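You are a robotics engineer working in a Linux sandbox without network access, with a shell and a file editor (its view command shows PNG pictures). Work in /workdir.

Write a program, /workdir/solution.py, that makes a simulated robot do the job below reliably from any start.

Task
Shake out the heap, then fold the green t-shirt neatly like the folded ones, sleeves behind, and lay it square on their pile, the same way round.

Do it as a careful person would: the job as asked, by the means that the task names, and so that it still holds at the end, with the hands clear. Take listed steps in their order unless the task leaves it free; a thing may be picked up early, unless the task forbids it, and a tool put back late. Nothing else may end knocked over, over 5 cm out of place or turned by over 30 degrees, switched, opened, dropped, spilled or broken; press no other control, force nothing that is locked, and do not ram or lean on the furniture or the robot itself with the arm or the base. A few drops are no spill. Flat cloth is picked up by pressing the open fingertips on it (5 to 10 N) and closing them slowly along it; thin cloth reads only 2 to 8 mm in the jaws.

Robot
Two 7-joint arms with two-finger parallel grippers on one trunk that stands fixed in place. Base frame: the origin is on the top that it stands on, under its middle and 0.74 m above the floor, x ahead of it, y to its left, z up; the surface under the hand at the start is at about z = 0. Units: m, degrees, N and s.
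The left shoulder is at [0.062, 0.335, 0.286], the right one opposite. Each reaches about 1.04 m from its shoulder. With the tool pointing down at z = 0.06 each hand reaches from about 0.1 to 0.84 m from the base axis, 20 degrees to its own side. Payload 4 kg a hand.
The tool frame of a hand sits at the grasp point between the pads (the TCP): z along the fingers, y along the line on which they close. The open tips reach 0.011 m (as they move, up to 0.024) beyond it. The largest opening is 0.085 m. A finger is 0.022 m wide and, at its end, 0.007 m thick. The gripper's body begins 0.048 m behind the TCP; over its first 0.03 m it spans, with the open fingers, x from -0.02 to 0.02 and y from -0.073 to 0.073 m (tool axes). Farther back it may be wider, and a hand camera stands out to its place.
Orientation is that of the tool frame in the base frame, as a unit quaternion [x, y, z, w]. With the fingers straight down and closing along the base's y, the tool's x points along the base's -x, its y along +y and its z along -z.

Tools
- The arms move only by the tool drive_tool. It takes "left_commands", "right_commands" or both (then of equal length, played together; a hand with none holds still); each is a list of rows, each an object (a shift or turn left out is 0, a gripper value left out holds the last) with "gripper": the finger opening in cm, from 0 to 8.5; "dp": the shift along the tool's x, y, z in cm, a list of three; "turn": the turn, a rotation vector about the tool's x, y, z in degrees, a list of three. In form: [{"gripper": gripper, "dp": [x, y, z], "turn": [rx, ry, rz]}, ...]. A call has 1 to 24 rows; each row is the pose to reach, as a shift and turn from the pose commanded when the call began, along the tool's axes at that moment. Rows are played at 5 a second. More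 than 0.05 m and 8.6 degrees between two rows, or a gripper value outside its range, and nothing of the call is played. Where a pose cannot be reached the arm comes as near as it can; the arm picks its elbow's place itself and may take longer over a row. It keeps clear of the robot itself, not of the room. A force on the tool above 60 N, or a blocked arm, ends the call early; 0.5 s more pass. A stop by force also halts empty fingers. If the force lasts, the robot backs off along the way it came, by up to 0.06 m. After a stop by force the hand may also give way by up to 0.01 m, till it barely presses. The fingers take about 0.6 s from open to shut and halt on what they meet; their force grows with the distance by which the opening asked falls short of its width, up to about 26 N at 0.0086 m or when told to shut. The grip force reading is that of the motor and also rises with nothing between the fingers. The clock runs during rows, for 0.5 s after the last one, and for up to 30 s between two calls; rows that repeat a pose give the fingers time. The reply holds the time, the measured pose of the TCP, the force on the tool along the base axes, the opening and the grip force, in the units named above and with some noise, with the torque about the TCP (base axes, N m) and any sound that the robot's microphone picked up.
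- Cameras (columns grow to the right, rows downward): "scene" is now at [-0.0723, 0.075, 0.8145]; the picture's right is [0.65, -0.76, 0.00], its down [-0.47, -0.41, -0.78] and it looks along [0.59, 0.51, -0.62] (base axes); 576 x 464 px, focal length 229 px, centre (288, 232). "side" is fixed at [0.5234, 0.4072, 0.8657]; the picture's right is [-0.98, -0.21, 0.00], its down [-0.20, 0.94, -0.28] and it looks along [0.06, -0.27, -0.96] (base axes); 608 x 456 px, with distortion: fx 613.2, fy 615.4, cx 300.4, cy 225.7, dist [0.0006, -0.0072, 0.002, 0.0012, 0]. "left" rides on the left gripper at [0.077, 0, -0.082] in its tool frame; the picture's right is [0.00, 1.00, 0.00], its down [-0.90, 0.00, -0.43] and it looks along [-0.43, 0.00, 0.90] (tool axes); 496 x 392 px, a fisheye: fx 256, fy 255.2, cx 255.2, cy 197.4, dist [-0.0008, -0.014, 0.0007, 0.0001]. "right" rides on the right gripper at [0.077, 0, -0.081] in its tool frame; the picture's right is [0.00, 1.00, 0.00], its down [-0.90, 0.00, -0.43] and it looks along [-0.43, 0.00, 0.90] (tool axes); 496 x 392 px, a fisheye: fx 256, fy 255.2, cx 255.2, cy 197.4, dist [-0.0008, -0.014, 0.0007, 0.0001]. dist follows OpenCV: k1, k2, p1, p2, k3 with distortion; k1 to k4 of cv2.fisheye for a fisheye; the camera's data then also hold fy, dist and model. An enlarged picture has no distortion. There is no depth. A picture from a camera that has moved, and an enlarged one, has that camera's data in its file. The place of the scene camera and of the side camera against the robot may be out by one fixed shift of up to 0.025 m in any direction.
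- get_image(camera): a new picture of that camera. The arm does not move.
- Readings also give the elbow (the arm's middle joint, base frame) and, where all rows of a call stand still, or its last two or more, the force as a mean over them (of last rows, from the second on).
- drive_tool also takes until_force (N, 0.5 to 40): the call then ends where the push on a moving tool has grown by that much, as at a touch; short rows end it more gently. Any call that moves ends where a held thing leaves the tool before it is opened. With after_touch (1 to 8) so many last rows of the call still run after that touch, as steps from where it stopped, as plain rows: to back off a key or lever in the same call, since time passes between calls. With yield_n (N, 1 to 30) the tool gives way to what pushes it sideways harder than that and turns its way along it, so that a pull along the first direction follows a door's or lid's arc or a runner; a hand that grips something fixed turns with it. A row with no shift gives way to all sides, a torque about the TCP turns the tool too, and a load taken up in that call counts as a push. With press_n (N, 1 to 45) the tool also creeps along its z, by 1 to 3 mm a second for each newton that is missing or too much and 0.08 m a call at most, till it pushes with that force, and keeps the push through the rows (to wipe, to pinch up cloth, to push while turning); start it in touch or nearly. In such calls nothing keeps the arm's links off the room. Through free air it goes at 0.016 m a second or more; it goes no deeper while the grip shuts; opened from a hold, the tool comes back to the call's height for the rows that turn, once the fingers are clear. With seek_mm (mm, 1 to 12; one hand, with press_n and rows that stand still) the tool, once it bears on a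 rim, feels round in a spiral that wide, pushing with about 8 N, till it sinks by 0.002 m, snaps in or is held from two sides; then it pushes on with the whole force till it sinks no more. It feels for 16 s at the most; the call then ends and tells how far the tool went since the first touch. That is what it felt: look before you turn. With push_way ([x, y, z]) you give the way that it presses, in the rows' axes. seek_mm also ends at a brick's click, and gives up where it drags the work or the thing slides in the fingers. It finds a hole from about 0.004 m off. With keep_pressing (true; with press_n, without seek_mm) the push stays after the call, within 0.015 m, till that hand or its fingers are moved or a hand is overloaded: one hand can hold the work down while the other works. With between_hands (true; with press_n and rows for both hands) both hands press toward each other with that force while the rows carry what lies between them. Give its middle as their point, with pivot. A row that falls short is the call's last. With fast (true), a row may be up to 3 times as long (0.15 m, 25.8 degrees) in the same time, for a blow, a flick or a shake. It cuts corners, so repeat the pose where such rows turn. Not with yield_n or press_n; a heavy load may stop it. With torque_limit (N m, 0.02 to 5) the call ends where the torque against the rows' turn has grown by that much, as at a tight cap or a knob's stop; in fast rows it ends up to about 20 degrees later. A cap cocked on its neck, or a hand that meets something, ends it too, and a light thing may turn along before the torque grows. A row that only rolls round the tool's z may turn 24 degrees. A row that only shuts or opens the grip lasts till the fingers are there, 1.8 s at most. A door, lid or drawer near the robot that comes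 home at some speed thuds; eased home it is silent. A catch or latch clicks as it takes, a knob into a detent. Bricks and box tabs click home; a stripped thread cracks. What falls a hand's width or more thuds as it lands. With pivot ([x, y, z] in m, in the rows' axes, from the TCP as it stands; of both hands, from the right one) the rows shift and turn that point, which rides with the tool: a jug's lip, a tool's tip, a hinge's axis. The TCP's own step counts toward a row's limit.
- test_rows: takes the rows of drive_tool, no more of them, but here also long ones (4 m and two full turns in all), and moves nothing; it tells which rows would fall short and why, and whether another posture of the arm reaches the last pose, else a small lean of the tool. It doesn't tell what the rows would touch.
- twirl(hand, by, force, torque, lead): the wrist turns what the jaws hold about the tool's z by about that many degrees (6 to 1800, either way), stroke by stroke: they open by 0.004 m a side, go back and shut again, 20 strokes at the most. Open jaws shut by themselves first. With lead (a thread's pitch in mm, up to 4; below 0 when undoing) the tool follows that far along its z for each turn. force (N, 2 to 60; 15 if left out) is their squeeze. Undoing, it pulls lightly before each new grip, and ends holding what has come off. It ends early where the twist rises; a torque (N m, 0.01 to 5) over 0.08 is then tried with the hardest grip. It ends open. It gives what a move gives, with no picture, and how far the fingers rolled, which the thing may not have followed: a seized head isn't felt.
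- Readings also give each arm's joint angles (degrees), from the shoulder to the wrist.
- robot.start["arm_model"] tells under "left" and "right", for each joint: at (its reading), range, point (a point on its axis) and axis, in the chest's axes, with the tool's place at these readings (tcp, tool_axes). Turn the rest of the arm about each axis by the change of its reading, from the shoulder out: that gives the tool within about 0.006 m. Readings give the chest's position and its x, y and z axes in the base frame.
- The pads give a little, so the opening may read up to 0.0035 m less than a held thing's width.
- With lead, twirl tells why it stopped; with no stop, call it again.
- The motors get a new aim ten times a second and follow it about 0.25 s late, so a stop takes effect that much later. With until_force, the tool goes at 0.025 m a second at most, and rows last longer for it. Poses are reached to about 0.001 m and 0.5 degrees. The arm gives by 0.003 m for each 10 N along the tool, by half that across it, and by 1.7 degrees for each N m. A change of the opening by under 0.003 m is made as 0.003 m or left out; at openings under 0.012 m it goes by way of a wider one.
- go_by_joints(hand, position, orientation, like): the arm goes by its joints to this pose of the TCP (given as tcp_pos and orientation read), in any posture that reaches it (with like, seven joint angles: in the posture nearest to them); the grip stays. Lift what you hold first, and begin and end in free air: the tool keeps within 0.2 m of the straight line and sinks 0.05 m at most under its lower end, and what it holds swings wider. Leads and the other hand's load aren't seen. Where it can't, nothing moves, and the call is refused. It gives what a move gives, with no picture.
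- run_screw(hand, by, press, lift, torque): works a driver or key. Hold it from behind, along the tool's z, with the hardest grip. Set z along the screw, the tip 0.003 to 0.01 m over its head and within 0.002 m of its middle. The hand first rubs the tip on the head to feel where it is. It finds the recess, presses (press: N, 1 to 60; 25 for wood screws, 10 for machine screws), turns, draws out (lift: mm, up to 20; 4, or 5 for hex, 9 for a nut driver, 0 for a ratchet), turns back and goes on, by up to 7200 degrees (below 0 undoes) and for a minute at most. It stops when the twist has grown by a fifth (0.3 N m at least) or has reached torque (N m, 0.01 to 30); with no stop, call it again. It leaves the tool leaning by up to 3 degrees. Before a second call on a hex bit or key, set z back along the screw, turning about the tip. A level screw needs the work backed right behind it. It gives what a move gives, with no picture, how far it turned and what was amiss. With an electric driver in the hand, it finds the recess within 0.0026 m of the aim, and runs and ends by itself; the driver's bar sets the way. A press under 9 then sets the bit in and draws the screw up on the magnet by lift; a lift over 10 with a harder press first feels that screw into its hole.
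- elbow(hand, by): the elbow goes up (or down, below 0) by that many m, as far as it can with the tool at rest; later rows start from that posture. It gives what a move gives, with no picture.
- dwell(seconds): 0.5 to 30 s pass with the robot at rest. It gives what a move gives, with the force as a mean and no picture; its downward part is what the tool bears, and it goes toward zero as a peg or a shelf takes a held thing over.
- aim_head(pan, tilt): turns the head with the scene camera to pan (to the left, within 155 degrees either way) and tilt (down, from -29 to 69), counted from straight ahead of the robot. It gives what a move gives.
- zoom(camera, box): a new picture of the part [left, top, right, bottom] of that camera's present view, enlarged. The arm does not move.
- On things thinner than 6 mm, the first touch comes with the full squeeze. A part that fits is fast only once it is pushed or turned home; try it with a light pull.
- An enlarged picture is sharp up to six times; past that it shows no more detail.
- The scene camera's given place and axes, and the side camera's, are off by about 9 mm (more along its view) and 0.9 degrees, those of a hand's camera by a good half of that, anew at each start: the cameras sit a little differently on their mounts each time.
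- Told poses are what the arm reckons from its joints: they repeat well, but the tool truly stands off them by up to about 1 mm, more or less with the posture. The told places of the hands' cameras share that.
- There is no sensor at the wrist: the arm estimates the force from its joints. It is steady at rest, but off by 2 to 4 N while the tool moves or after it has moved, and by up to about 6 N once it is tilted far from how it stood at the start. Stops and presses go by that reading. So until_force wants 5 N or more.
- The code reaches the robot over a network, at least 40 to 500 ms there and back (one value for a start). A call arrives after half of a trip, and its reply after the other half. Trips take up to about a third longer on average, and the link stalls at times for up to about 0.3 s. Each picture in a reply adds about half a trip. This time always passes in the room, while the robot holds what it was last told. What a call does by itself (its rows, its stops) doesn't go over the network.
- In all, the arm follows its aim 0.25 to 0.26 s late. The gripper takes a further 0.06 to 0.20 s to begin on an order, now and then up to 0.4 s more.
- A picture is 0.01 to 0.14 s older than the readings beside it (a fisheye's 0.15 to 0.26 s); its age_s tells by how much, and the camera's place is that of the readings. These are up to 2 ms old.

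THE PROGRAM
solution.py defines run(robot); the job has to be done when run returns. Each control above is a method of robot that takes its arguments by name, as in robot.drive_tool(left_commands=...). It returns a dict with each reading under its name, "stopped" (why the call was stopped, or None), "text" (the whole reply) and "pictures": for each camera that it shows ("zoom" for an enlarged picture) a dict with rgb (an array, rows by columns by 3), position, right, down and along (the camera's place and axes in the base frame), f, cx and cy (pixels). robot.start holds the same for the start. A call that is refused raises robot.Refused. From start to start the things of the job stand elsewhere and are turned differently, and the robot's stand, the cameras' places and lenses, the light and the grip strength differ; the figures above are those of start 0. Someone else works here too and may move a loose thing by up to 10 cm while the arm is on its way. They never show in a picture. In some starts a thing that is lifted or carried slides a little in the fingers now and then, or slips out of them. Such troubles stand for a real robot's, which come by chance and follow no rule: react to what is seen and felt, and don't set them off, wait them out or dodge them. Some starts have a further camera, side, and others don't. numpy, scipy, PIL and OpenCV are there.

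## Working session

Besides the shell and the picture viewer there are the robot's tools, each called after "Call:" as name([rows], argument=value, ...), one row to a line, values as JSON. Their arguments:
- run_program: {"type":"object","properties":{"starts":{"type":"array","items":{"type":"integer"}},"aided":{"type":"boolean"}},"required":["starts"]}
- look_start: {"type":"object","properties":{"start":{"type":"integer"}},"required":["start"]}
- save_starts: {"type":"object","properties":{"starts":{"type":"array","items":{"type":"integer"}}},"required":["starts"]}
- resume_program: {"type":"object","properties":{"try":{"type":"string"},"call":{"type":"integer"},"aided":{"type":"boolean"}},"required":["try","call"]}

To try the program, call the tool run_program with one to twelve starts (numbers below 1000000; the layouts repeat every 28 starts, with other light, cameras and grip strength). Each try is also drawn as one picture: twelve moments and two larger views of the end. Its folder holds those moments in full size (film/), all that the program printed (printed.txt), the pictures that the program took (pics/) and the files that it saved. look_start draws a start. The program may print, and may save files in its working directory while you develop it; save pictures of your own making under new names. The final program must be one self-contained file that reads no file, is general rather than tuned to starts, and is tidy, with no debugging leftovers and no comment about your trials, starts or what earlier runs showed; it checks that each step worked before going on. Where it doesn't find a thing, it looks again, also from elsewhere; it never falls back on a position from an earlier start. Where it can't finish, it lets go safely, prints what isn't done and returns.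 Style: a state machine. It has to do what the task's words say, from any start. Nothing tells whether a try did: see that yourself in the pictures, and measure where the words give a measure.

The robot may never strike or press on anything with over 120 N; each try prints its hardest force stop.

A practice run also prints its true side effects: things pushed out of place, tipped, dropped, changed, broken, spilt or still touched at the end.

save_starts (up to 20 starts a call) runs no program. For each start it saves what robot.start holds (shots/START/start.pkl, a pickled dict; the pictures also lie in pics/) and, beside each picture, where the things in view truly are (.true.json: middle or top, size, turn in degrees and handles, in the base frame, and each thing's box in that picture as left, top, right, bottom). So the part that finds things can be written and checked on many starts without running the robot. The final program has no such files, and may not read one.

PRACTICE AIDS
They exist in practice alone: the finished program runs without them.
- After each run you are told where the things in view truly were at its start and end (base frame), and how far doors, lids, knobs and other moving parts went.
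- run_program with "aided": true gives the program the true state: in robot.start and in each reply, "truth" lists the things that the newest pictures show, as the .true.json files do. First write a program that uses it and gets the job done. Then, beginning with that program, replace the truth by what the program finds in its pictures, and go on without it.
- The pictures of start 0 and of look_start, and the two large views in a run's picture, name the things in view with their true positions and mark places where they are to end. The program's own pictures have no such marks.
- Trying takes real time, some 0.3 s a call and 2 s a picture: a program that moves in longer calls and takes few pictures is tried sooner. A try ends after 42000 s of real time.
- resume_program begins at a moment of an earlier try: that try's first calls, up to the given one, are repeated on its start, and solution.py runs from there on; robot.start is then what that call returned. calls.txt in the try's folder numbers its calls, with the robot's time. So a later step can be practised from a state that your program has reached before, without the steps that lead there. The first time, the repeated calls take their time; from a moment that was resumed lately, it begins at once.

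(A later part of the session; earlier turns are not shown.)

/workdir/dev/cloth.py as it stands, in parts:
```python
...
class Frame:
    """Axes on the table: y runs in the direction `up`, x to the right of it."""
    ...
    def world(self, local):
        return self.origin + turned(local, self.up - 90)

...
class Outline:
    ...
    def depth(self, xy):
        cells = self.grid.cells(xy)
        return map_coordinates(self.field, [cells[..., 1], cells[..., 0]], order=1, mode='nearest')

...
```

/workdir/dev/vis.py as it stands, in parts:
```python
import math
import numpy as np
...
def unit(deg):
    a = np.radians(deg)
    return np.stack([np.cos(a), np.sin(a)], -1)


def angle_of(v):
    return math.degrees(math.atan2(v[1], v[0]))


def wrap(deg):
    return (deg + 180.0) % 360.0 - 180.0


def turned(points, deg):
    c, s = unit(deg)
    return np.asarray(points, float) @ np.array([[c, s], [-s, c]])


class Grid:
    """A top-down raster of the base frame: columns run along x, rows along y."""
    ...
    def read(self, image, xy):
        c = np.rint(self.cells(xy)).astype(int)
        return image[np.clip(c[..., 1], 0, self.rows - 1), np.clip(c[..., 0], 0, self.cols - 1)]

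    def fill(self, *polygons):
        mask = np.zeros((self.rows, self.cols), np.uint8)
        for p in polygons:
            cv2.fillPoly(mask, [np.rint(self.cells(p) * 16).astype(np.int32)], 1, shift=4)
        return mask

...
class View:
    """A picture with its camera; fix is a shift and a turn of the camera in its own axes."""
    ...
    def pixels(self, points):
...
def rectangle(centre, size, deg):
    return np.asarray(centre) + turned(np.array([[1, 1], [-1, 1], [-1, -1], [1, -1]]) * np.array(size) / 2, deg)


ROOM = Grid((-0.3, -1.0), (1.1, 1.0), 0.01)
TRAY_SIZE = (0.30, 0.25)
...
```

View /workdir/view/a.jpg

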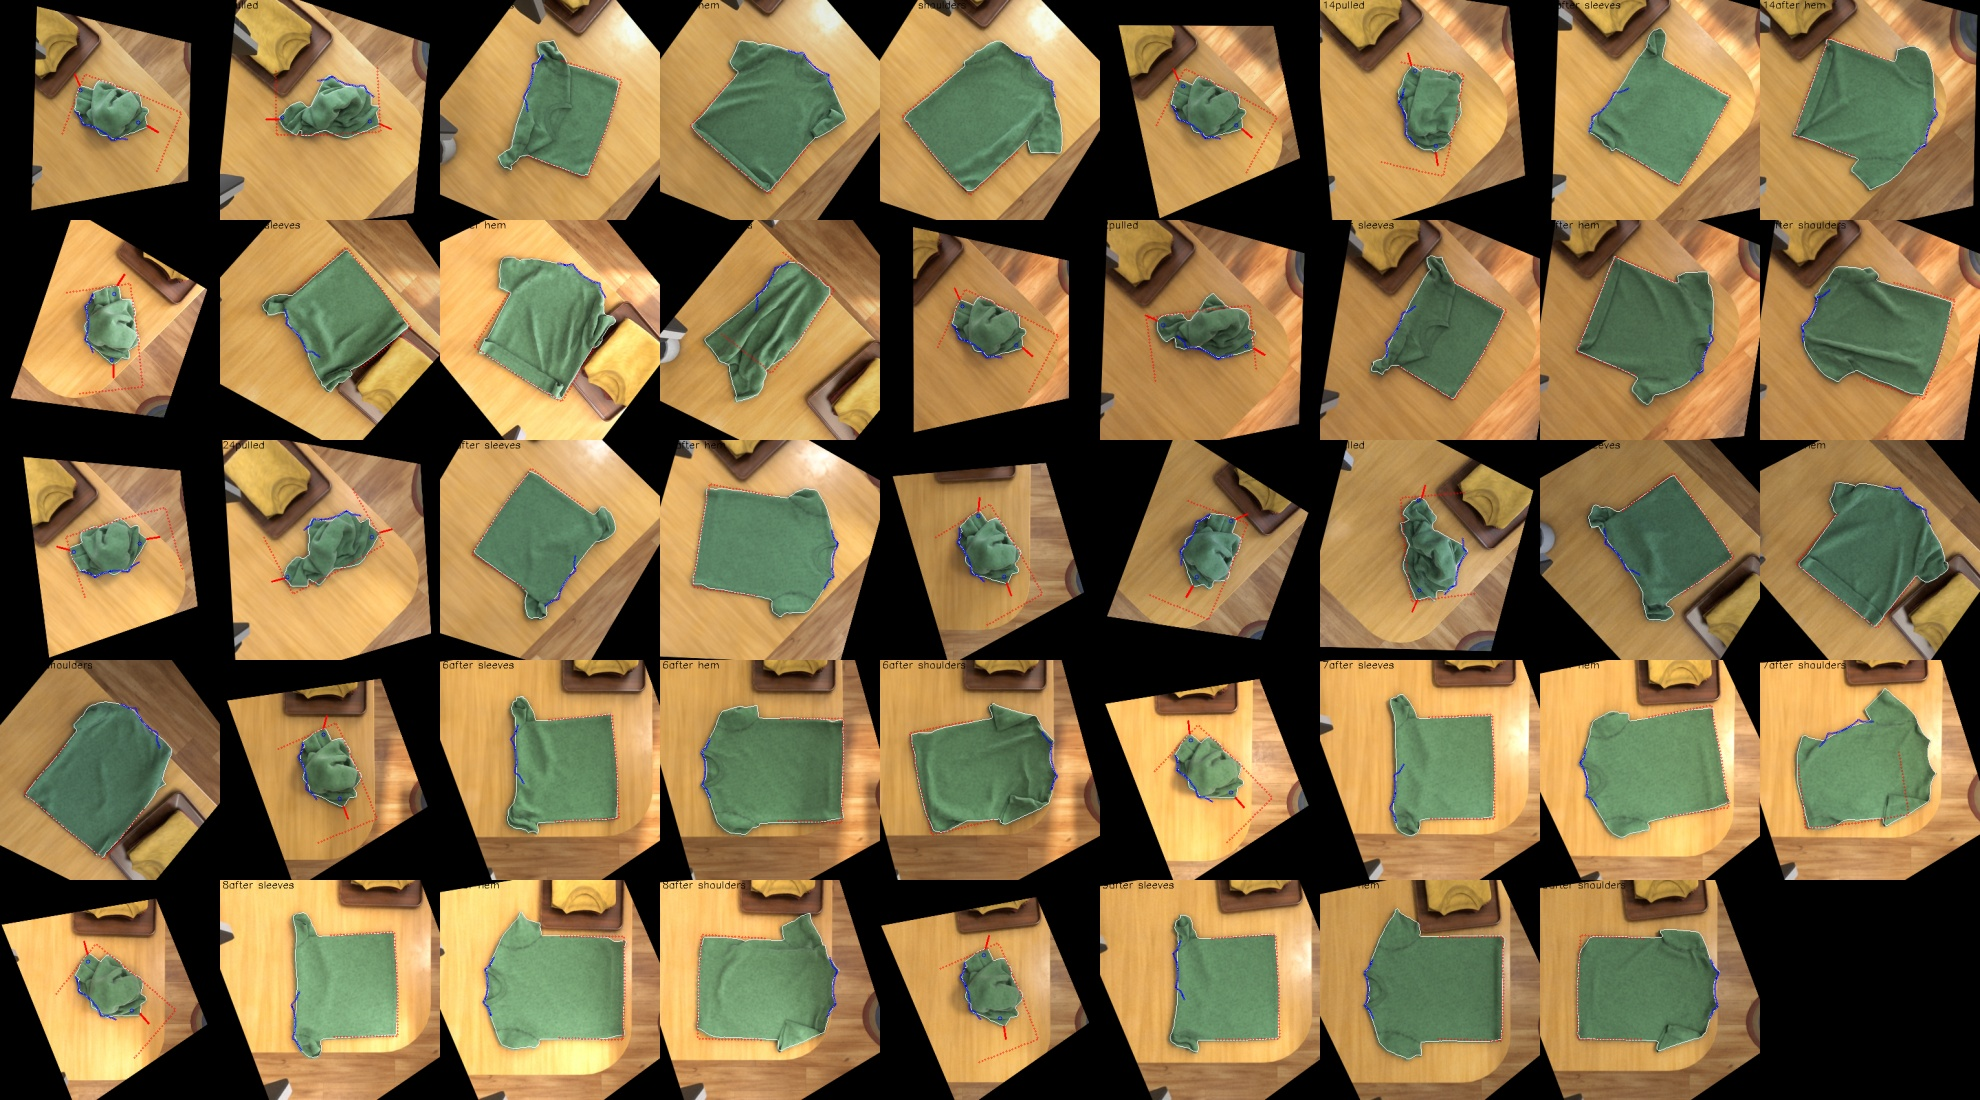

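```bash
cd /workdir; cp dev/mot.py dev/mot_old.py; cat dev/fake.py; cat > dev/mot.py <<'E'
import time, json  #DBG
from cloth import *

HANDS = ('left', 'right')
SIDE = {'left': 1.0, 'right': -1.0}
OTHER = {'left': 'right', 'right': 'left'}
UPPER_ARM, FOREARM, HAND_LENGTH, TCP_TO_TIP = 0.421, 0.314, 0.333, 0.024
FINGERS_DOWN = Rot.from_quat([1, 0, 0, 0])


class Failed(Exception):
    """A step did not do what it should."""


def shoulder(hand):
    return np.array([0.06, 0.33 * SIDE[hand]])


def bearing(hand, xy):
    return angle_of(np.asarray(xy)[:2] - shoulder(hand))


def norm(v):
    return np.linalg.norm(v, axis=-1)


def pose(xy, z, heading, lean=(0.0, 0.0), grip=np.nan):
    """Place of the fingertips, direction of the tool's x, lean of the fingers from the vertical, opening."""
    return np.array([xy[0], xy[1], z, heading, lean[0], lean[1], grip], float)


def shifted(p, xy=(0.0, 0.0), z=0.0, grip=np.nan):
    return pose(p[:2] + xy, p[2] + z, p[3], p[4:6], grip)


def orientation(p):
    return Rot.from_rotvec([p[5], -p[4], 0], degrees=True) * Rot.from_euler('z', p[3], degrees=True) * FINGERS_DOWN


def tcp_of(p):
    return p[:3] - orientation(p).apply([0, 0, TCP_TO_TIP])


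def reach_margin(hand, xy, z, lean):
    """How much room the arm has with its fingertips at this place and lean."""
    lean = np.radians(lean)
    tilt = norm(lean)
    wrist = np.asarray(xy) - HAND_LENGTH * lean * np.sinc(tilt / np.pi)[..., None]
    r, h = norm(wrist - shoulder(hand)), z + HAND_LENGTH * np.cos(tilt) - 0.286
    d = np.hypot(r, h)
    bend = np.arccos(np.clip((FOREARM ** 2 + d * d - UPPER_ARM ** 2) / (2 * FOREARM * d), -1, 1))
    outward = (lean * (wrist - shoulder(hand))).sum(-1) / (r + 1e-9)
    flex = np.degrees(np.arctan2(h, r) - bend - outward) + 90
    body = np.minimum.reduce([np.minimum(norm(p) - 0.17, norm(p - shoulder(OTHER[hand])) - 0.22) for p in (wrist, xy + 0 * wrist)])
    return np.minimum.reduce([0.727 - d, d - 0.25, r - 0.17, (114 - flex) * 0.004, body])


def radial_leans(hand, xy, most):
    away = np.asarray(xy) - shoulder(hand)
    away = away / (norm(away)[..., None] + 1e-9)
    return np.multiply.outer(np.arange(0, most + 1, 2.0), away)


def can_reach(hand, xy, z, most):
    return reach_margin(hand, xy, z, radial_leans(hand, xy, most)).max(0)


def within_reach(hand, xy, z, heading, lean=(0.0, 0.0), grip=np.nan, most=56):
    """The pose, leaning no more away from the shoulder than the arm's reach asks for."""
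    leans = radial_leans(hand, xy, most) + lean
    room = np.minimum(reach_margin(hand, xy, z, leans), 0.012) - 0.0002 * np.arange(len(leans))
    return pose(xy, z, heading, leans[room.argmax()], grip)


def arms_apart(left, right):
    """The room between the two arms, seen from above; below zero where they would meet or cross."""
    gaps, crosses = [], []
    for hand, own, other in (('left', left, right), ('right', right, left)):
        arm, to = own - shoulder(hand), other - shoulder(hand)
        share = np.clip((arm * to).sum(-1) / (arm * arm).sum(-1), 0, 1)
        gaps.append(norm(to - share[..., None] * arm))
        crosses.append(SIDE[hand] * (arm[..., 0] * to[..., 1] - arm[..., 1] * to[..., 0]) > 0)
    return np.where(crosses[0] & crosses[1], -1, 1) * np.minimum(*gaps) - 0.1


class Rig:
    """The robot's arms and cameras."""

    def __init__(self, robot):
        self.robot, self.last = robot, robot.start
        self.heading = {h: 0.0 for h in HANDS}
        self.fix, self.mount = {}, {}
        for h in HANDS:
            view, tool = View(robot.start['pictures'][h]), self.turn_of(h).as_matrix()
            self.mount[h] = (tool.T @ (view.at - self.tcp(h)), tool.T @ view.axes, view.pic)
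        self.n = 0; self.things = {}; self.note(robot.start)  #DBG

    def note(self, reply):  #DBG
        t = reply.get('truth'); t = t.get('things') if isinstance(t, dict) else t  #DBG
        for x in t or []: self.things[x['name']] = x  #DBG

    def log(self, *a):  #DBG
        with open('debug.txt', 'a') as f, np.printoptions(precision=3, suppress=True, linewidth=200, legacy='1.25'): print(*[round(float(x), 3) if isinstance(x, (float, np.floating)) else x for x in a], file=f)  #DBG

    def call(self, name, **args):
        t = time.time()  #DBG
        try:
            reply = getattr(self.robot, name)(**args)
        except self.robot.Refused as refusal:
            raise Failed(f'{name} was refused: {refusal}') from None
        if 'left_tcp_pos' in reply:
            self.last = reply
        self.n += 1; self.note(reply)  #DBG
        with open('log.jsonl', 'a') as f: f.write(json.dumps({'n': self.n, 'name': name, 'kw': args, 'real': time.time() - t, 'rep': {k: v for k, v in reply.items() if k != 'pictures'}}, default=str) + '\n')  #DBG
        self.log('  #%d %s real %.0f clock %s %s' % (self.n, name, time.time() - t, reply.get('clock'), reply.get('stopped') or ''), {k: v for k, v in args.items() if 'commands' not in k and name == 'drive_tool'} or '', reply['text'] if name == 'test_rows' else '')  #DBG
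        if name == 'drive_tool': [self.log('       ', h[0], len(args[h + '_commands']), reply[h + '_tcp_pos'], 'F', reply[h + '_force'], 'w', reply[h + '_grip_width'], reply[h + '_finger_force'], [int(a) for a in reply[h + '_joint angles']]) for h in HANDS if h + '_commands' in args]  #DBG
        return reply

    def tcp(self, hand):
        return np.array(self.last[hand + '_tcp_pos'], float)

    def turn_of(self, hand):
        return Rot.from_quat(self.last[hand + '_orientation'])

    def opening(self, hand):
        return self.last[hand + '_grip_width']

    def pose(self, hand):
        turn = self.turn_of(hand)
        z = turn.apply([0, 0, 1])
        lean = math.degrees(math.acos(np.clip(-z[2], -1, 1))) * unit(angle_of(z))
        x = (Rot.from_rotvec([-lean[1], lean[0], 0], degrees=True) * turn).apply([1, 0, 0])
        self.heading[hand] += wrap(angle_of(x) - self.heading[hand])
        tip = self.tcp(hand) + TCP_TO_TIP * z
        return pose(tip, tip[2], self.heading[hand], lean)

    def settle_posture(self, hand, goal):
        """Go to a pose by the joints, elbow up and the last joint well inside its range."""
        side, az = SIDE[hand], bearing(hand, goal)
        like = [-az * side, 25, 0, 85, 0, 70, wrap(az - goal[3]) * side]
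        self.call('go_by_joints', hand=hand, position=tcp_of(goal).tolist(),
                  orientation=orientation(goal).as_quat().tolist(), like=[float(a) for a in like])
        self.heading[hand] = goal[3]

    def commands(self, rows):
        """The arguments that take each hand through its poses."""
        args = {}
        for hand, poses in rows.items():
            back, origin = self.turn_of(hand).inv(), self.tcp(hand)
            args[hand + '_commands'] = [
                {'dp': (back.apply(tcp_of(p) - origin) * 100).tolist(),
                 'turn': (back * orientation(p)).as_rotvec(degrees=True).tolist(),
                 **({} if np.isnan(p[6]) else {'gripper': float(p[6] * 100)})} for p in poses]
        return args

    def play(self, rows, **options):
        """Play equally long lists of poses, one for each row; returns why it stopped, if it did."""
        count = len(next(iter(rows.values())))
        size = math.ceil(count / math.ceil(count / 24))
        for first in range(0, count, size):
            part = {h: poses[first:first + size] for h, poses in rows.items()}
            stopped = self.call('drive_tool', **self.commands(part), **options)['stopped']
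            for hand, poses in part.items():
                self.heading[hand] = min(poses, key=lambda p: (orientation(p).inv() * self.turn_of(hand)).magnitude()
                                         + norm(tcp_of(p) - self.tcp(hand)))[3]
                if norm(self.tcp(hand) - tcp_of(poses[-1])) > 0.015 and 'press_n' not in options:
                    stopped = stopped or f'the {hand} arm fell short'
            if stopped:
                return stopped
        return None

    def rows(self, goals, speed, rest=0):
        """Rows that take the hands through their goals together, at this speed in m/s."""
        goals = {h: np.atleast_2d(g) for h, g in goals.items()}
        now = {h: self.pose(h) for h in goals}
        rows = {h: [] for h in goals}
        step, turn = speed / 5, 22.0 if speed > 0.23 else 7.6
        for k in range(max(len(g) for g in goals.values())):
            aim = {h: g[min(k, len(g) - 1)] for h, g in goals.items()}
            count = max(max(norm(aim[h][:3] - now[h][:3]) / step, norm(aim[h][3:6] - now[h][3:6]) / turn, 0.5) for h in goals)
            for share in np.linspace(0, 1, math.ceil(count) + 1)[1:]:
                for h in goals:
                    rows[h].append(np.append(now[h][:6] + share * (aim[h][:6] - now[h][:6]), aim[h][6]))
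            now = aim
        return {h: r + r[-1:] * rest for h, r in rows.items()}

    def move(self, goals, speed=0.22, rest=0):
        stopped = self.play(self.rows(goals, speed, rest), **({'fast': True} if speed > 0.23 else {}))
        if stopped:
            raise Failed(stopped)

    def travel(self, goals, clearance):
        """Take empty hands to their goals, rising to this height first."""
        paths = {}
        for hand, goal in goals.items():
            p = self.pose(hand)
            up = p if p[2] >= clearance else within_reach(hand, p[:2], clearance, p[3])
            between = [up + share * (goal - up) for share in (0.33, 0.67)]
            paths[hand] = [up, *[within_reach(hand, b[:2], b[2], b[3], b[4:6]) for b in between], goal]
        self.move(paths, 0.5, rest=1)

    def picture(self, camera):
        return View(self.call('get_image', camera=camera)['pictures'][camera], self.fix.get(camera))

    def close_up(self, hand, centre, half):
        """An enlarged picture of a round patch of the table."""
        offset, axes, pic = self.mount[hand]
        tool = self.turn_of(hand).as_matrix()
        right, down, along = (tool @ axes).T
        view = View({**pic, 'position': self.tcp(hand) + tool @ offset, 'right': right, 'down': down, 'along': along})
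        rim = np.asarray(centre)[:2] + half * unit(np.arange(0, 360, 30))
        uv = view.pixels(np.column_stack([rim, np.full(len(rim), 0.02)]))
        size = view.rgb.shape[1::-1]
        box = np.clip([uv.min(0), uv.max(0)], 0, size).ravel().round().astype(int).tolist()
        return View(self.call('zoom', camera=hand, box=box)['pictures']['zoom'], self.fix.get(hand))

    def view_pose(self, hand, target, height, rolls=(0, 50, -50, 100, -100), aside=(0.0, 0.0)):
        """A pose from which the hand's camera looks as steeply as it can on the target, clear of the fingers."""
        az, options = bearing(hand, target), []
        eye_in_tool = self.mount[hand][0] - [0, 0, TCP_TO_TIP]
        for slant in np.arange(-30, 46, 3):
            eye = target[:2] + aside - height * math.tan(math.radians(slant)) * unit(az)
            ray = math.degrees(math.atan2(norm(target[:2] - eye), height)) * unit(angle_of(target[:2] - eye))
            for roll in rolls:
                p = pose((0, 0), 0, az + roll, ray + 7 * unit(az + roll), 0.085)
                p[:3] = np.append(eye, height) - orientation(p).apply(eye_in_tool)
                room = min(reach_margin(hand, p[:2], p[2], p[4:6]), 0.015)
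                options.append((abs(slant) + 0.05 * abs(roll) - 3000 * room, p))
        return min(options, key=lambda o: o[0])[1]
E
cat > dev/plan.py <<'E'
from mot import *

SPOTS = Grid((0.08, -0.6), (0.8, 0.6), 0.015).xy.reshape(-1, 2)
HOLD_FOLD = 0.072


def facing(left, right):
    """The direction in which two hands face together."""
    return wrap(angle_of(left - right) - 90)


def patch(*rows):
    """Points across a shape that is given as (y, half width) rows."""
    return np.array([(x, y) for y, half in rows for x in np.linspace(-half, half, 7)])


HUNG_BY_SLEEVES = patch((0, 0.18), (0.07, 0.16), (0.14, 0.16), (0.21, 0.165), (0.29, 0.17))
LYING_OPEN = patch((0, 0.17), (0.08, 0.17), (0.16, 0.17), (0.25, 0.2), (0.33, 0.23), (0.39, 0.14), (0.44, 0.06))


class Bench:
    """The free part of the table and what the hands reach of it."""

    def __init__(self, table, pile):
        self.table, self.pile = table, pile
        free = ROOM.fill(table)
        free[ROOM.fill(rectangle(pile.origin, TRAY_SIZE, pile.up)) > 0] = 0
        for foot, radius in (((0, 0), 0.085), (shoulder('left'), 0.065), (shoulder('right'), 0.065)):
            free[norm(ROOM.xy - foot) < radius] = 0
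        self.free = ROOM.depth(free)
        levels = {'pinch': (0.0, 0), 'low': (0.02, 20), 'middle': (0.22, 36), 'high': (0.45, 50)}
        self.reach = {name: {h: can_reach(h, ROOM.xy, z, most) for h in HANDS} for name, (z, most) in levels.items()}

    def room(self, xy):
        return ROOM.read(self.free, xy)

    def both(self, level, left, right):
        reach = self.reach[level]
        return np.minimum.reduce([ROOM.read(reach['left'], left), ROOM.read(reach['right'], right), arms_apart(left, right)])

    def along(self, stations, swap=False):
        """The least room of two hands over stations (level, left, right)."""
        return np.minimum.reduce([self.both(level, *((b, a) if swap else (a, b))) for level, a, b in stations])

    def either(self, stations):
        return np.maximum(self.along(stations), self.along(stations, swap=True))

    def best_spot(self, score):
        """The frame with the highest score; score gets a function from local points to places on the table."""
        best = (-np.inf, None, None)
        for up in range(-180, 180, 10):
            def at(x, y):
                return SPOTS + turned((x, y), up - 90)
            for sign in (-1, 1):
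                value = score(at, sign) - 0.00005 * abs(facing(unit(up - 90 * sign), 0))
                if value.max() > best[0]:
                    best = (value.max(), Frame(SPOTS[value.argmax()], up), sign)
        return best

    def lay_room(self, at, sign, span, hang, shape):
        """The room for a lay that ends at y = 0 with the left hand at x = sign * span / 2."""
        x = sign * span / 2
        reach = self.along([(level, at(x, y), at(-x, y)) for level, y in (('low', 0), ('middle', hang / 2), ('high', hang + 0.06))])
        return reach, np.minimum.reduce([self.room(at(*p)) for p in shape])

    def fold_room(self, at):
        """The room of the hands in all the folds of a shirt that lies open with its hem at y = 0."""
        sides = [self.either([('pinch', at(s * 0.15, 0.02), at(s * 0.23, 0.32)), ('low', at(s * 0.05, 0.02), at(-s * 0.03, 0.32))])
                 for s in (-1, 1)]
        x = HOLD_FOLD
        hem = self.either([('pinch', at(x, 0), at(-x, 0)), ('pinch', at(x, 0.2), at(-x, 0.2)), ('low', at(x, 0.39), at(-x, 0.39))])
        return np.minimum.reduce([*sides, hem])


def rating(reach, room):
    return 2 * np.minimum(reach, 0.02) + np.minimum(room, 0.03) + 0.05 * (reach + room)
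E
cat > dev/job.py <<'E'
from plan import *

HOVER = 0.13


def parked(hand):
    return pose((0.34, 0.46 * SIDE[hand]), 0.34, 0, grip=0.085)


class Bite:
    """A pinch across an edge: one finger lands `deep` inside it, the other beside it."""

    def __init__(self, edge, inward, deep, thick=0.0, beside=0.01):
        self.inward, self.deep, self.thick, self.opening = inward, deep, thick, deep + beside
        self.grip = edge + deep * unit(inward)
        self.at = self.grip - self.opening / 2 * unit(inward)


class Hands:
    """Pinching, carrying and letting go of cloth."""

    def __init__(self, rig):
        self.rig = rig

    def headings(self, bites, stations):
        """Wrist headings for the bites that last through the stations (places, turn), and each hand's lean from the other."""
        options = {}
        for hand, bite in bites.items():
            found = []
            for heading in wrap(bite.inward + 90) + np.arange(-360, 361, 180):
                twist = max(abs(heading + turn - bearing(hand, at[hand])) for at, turn in [({hand: bite.at}, 0), *stations])
                gap = bites[OTHER[hand]].at - bite.at if len(bites) > 1 else np.ones(2)
                found.append((twist + 1000 * (twist > 160), heading, norm(gap) < 0.25 and gap @ unit(heading) > 0))
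            options[hand] = found
        choices = [dict(zip(options, c)) for c in itertools.product(*options.values())]
        best = min(choices, key=lambda c: sum(0.5 * o[0] for o in c.values()) + 90 * sum(o[2] for o in c.values()) ** 3)
        self.rig.log('headings', best)  #DBG
        return {h: o[1] for h, o in best.items()}, 14.0 * any(o[2] for o in best.values())

    def pinch(self, bites, headings, apart=0.0, floor=0.0):
        rig, low = self.rig, {}
        for hand, bite in bites.items():
            lean = math.degrees(bite.thick / bite.opening) * unit(bite.inward)
            if apart:
                lean = lean + apart * unit(angle_of(bites[OTHER[hand]].at - bite.at))
            low[hand] = pose(bite.at, floor + 0.006 + bite.thick + 0.0002 * apart, headings[hand], lean, bite.opening)
        hover = {h: within_reach(h, p[:2], floor + HOVER, p[3], p[4:6], p[6]) for h, p in low.items()}
        rig.travel(hover, HOVER)
        rig.move({h: [shifted(p, z=0.025), p] for h, p in low.items()}, 0.2)
        now = {h: rig.pose(h) for h in bites}
        stopped = rig.play({h: [p] * 3 + [shifted(p, grip=0.0)] for h, p in now.items()}, press_n=7)
        if stopped:
            raise Failed(stopped)
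        self.check_hold(bites)

    def check_hold(self, hands):
        for hand in hands:
            if self.rig.opening(hand) < 0.001:
                raise Failed(f'the {hand} hand holds no cloth')

    def let_go(self, ways, sweep):
        """Open, brush the edge on in the way it travelled, and rise."""
        now = {h: self.rig.pose(h) for h in ways}
        opened = {h: self.rig.opening(h) + 0.022 for h in ways}
        self.rig.move({h: [shifted(p, grip=opened[h]), shifted(p), shifted(p, sweep * unit(ways[h])),
                           shifted(p, (sweep + 0.008) * unit(ways[h]), 0.04)] for h, p in now.items()}, 0.1)


class Carry:
    """Two hands that hold one edge and move as one."""

    def __init__(self, hands, bites, end, sign, span, hang, floor=0.0, lift_from=0.0):
        self.hands, self.rig, self.end, self.span, self.hang, self.floor = hands, hands.rig, end, span, hang, floor
        left, right = bites['left'].at, bites['right'].at
        self.aim = facing(end.world((sign, 0)), end.origin)
        self.now = np.array([*(left + right) / 2, lift_from, facing(left, right), norm(left - right)])
        stations = [(self.places(self.state(y, 0)), self.aim - self.now[3]) for y in (0, hang + 0.06)]
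        headings, self.apart = hands.headings(bites, stations)
        self.offset = {h: headings[h] - self.now[3] for h in HANDS}
        hands.pinch(bites, headings, self.apart, lift_from)
        self.body = unit(bites['left'].inward) + unit(bites['right'].inward)

    def state(self, y, z):
        return np.array([*self.end.world((0, y)), self.floor + z, self.aim, self.span])

    def places(self, state):
        return {h: state[:2] + SIDE[h] * state[4] / 2 * unit(state[3] + 90) for h in HANDS}

    def poses(self, states, step=0.04):
        path = {h: [] for h in HANDS}
        for state in states:
            change = state - self.now
            count = max(1, math.ceil(max((norm(change[:3]) + abs(change[4]) / 2) / step, abs(change[3]) / 6)))
            for s in np.linspace(self.now, state, count + 1)[1:]:
                for h, xy in self.places(s).items():
                    path[h].append(within_reach(h, xy, s[2], self.offset[h] + s[3], self.apart * unit(s[3] - 90 * SIDE[h])))
            self.now = state
        return path

    def lift(self, span=None):
        top = self.state(self.hang + 0.06, self.hang + 0.04)
        top[4] = span or self.span
        clear = self.now + [0, 0, 0.04, 0, 0]
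        free = self.now + [*(0.15 * self.hang * self.body), 0, 0, 0]
        free = free + 0.3 * (top - free)
        free[2] = top[2] - 0.03
        self.rig.move(self.poses([clear, free, top], 0.036), rest=1)
        self.hands.check_hold(HANDS)

    def stretch(self, most):
        """Draw the hands apart till the cloth is taut."""
        wide = np.append(self.now[:4], most)
        self.rig.play(self.rig.rows({h: p[-1] for h, p in self.poses([wide], 1.0).items()}, 0.05), until_force=5)
        self.hands.check_hold(HANDS)
        self.span = self.now[4] = norm(self.rig.pose('left')[:2] - self.rig.pose('right')[:2]) - 0.015

    def shake(self):
        top = self.now.copy()
        self.rig.move(self.poses([top - [0, 0, 0.07, 0, 0], top] * 3, 0.1), 0.7, rest=1)
        self.hands.check_hold(HANDS)

    def lay(self, height, sweep):
        states = [self.state(self.hang + 0.04, self.hang + 0.005), self.state(0.04, height + 0.008), self.state(0, height)]
        self.rig.move(self.poses(states, 0.036), rest=1)
        self.hands.check_hold(HANDS)
        self.hands.let_go({h: self.end.up + 180 for h in HANDS}, sweep)


def fold(hands, bites, line, across, heights, sweep, tilt=0.0):
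    """Turn the held edge over the line through the point `line`, in the direction `across`."""
    rig, way = hands.rig, unit(across)
    radius = {h: (line - b.grip) @ way for h, b in bites.items()}
    ends = {h: b.grip + (2 * radius[h] - 0.01 - b.opening / 4) * way for h, b in bites.items()}
    headings, apart = hands.headings(bites, [(ends, 0)])
    hands.pinch(bites, headings, apart)
    count = math.ceil(max(6, 3 * max(radius.values()) / 0.034))
    path = {h: [] for h in bites}
    for h, b in bites.items():
        lean = apart * unit(angle_of(bites[OTHER[h]].at - b.at))
        most = max([t for t in np.arange(0, tilt + 1, 5) if reach_margin(h, ends[h], heights[h], lean - t * way) > 0.01], default=0)
        for share in np.linspace(0, 1, count + 1)[1:]:
            along, rise = (1 - math.cos(math.pi * share)) / 2, math.sin(math.pi * share)
            z = 0.004 + along * (heights[h] - 0.004) + 0.8 * radius[h] * rise
            path[h].append(within_reach(h, b.at + along * (ends[h] - b.at), z, headings[h], lean - most * share * way))
    rig.move(path, rest=1)
    hands.check_hold(bites)
    hands.let_go({h: across for h in bites}, sweep)
E
sed -i 's/^import math$/import itertools\nimport math/' dev/vis.py
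```

```text
"""A kinematic stand-in for the robot, to catch program errors and reach problems before a slow try."""
import sys; sys.path.insert(0, '/workdir/dev')
import pickle, json, glob, copy, numpy as np
from scipy.spatial.transform import Rotation as Rot
class Fake:
    class Refused(Exception): pass
    def __init__(s, i):
        s.start = pickle.load(open(f'/workdir/shots/{i}/start.pkl', 'rb')); th = {}
        for f in glob.glob(f'/workdir/shots/{i}/pics/*.true.json'):
            for t in json.load(open(f))['things']: th[t['name']] = t
        s.start['truth'] = list(th.values()); s.st = {k: v for k, v in s.start.items() if k not in ('pictures', 'arm_model')}; s.st['text'] = ''
    def go_by_joints(s, hand, position, orientation, like):
        s.st[hand + '_tcp_pos'] = position; s.st[hand + '_orientation'] = orientation; return dict(s.st)
    def aim_head(s, **k): return dict(s.st)
    def dwell(s, **k): return dict(s.st)
    def get_image(s, camera): return {'text': '', 'pictures': s.start['pictures'], 'truth': s.st['truth']}
    def zoom(s, camera, box):
        assert box[2] > box[0] + 5 and box[3] > box[1] + 5, box
        return {'text': '', 'pictures': {'zoom': s.start['pictures']['scene']}, 'truth': s.st['truth']}
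    def drive_tool(s, left_commands=None, right_commands=None, fast=False, **k):
        json.dumps([left_commands, right_commands, k])
        for h, rows in (('left', left_commands), ('right', right_commands)):
            if not rows: continue
            assert len(rows) <= 24
            P, R = np.array(s.st[h + '_tcp_pos']), Rot.from_quat(s.st[h + '_orientation']); p0, r0 = P, R
            for row in rows:
                p, r = P + R.apply(np.array(row['dp']) / 100), R * Rot.from_rotvec(row['turn'], degrees=True)
                m = 3 if fast else 1
                if np.linalg.norm(p - p0) > 0.05 * m or np.degrees((r0.inv() * r).magnitude()) > 8.6 * m: raise s.Refused('row too long')
                w = p - 0.309 * r.apply([0, 0, 1]) - [0.06, 0.33 if h == 'left' else -0.33, 0.286]
                if not 0.245 < np.linalg.norm(w) < 0.733 or np.hypot(*w[:2]) < 0.12: print('!!! REACH', h, p.round(3), np.linalg.norm(w), np.hypot(*w[:2]))
                p0, r0 = p, r
                if 'gripper' in row: assert 0 <= row['gripper'] <= 8.5; s.st[h + '_grip_width'] = max(row['gripper'] / 100, 0.004)
            s.st[h + '_tcp_pos'] = p.round(4).tolist(); s.st[h + '_orientation'] = r.as_quat().tolist()
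        s.st['clock'] = round(s.st['clock'] + 0.2 * len(left_commands or right_commands) + 0.7, 1)
        return dict(s.st)
```

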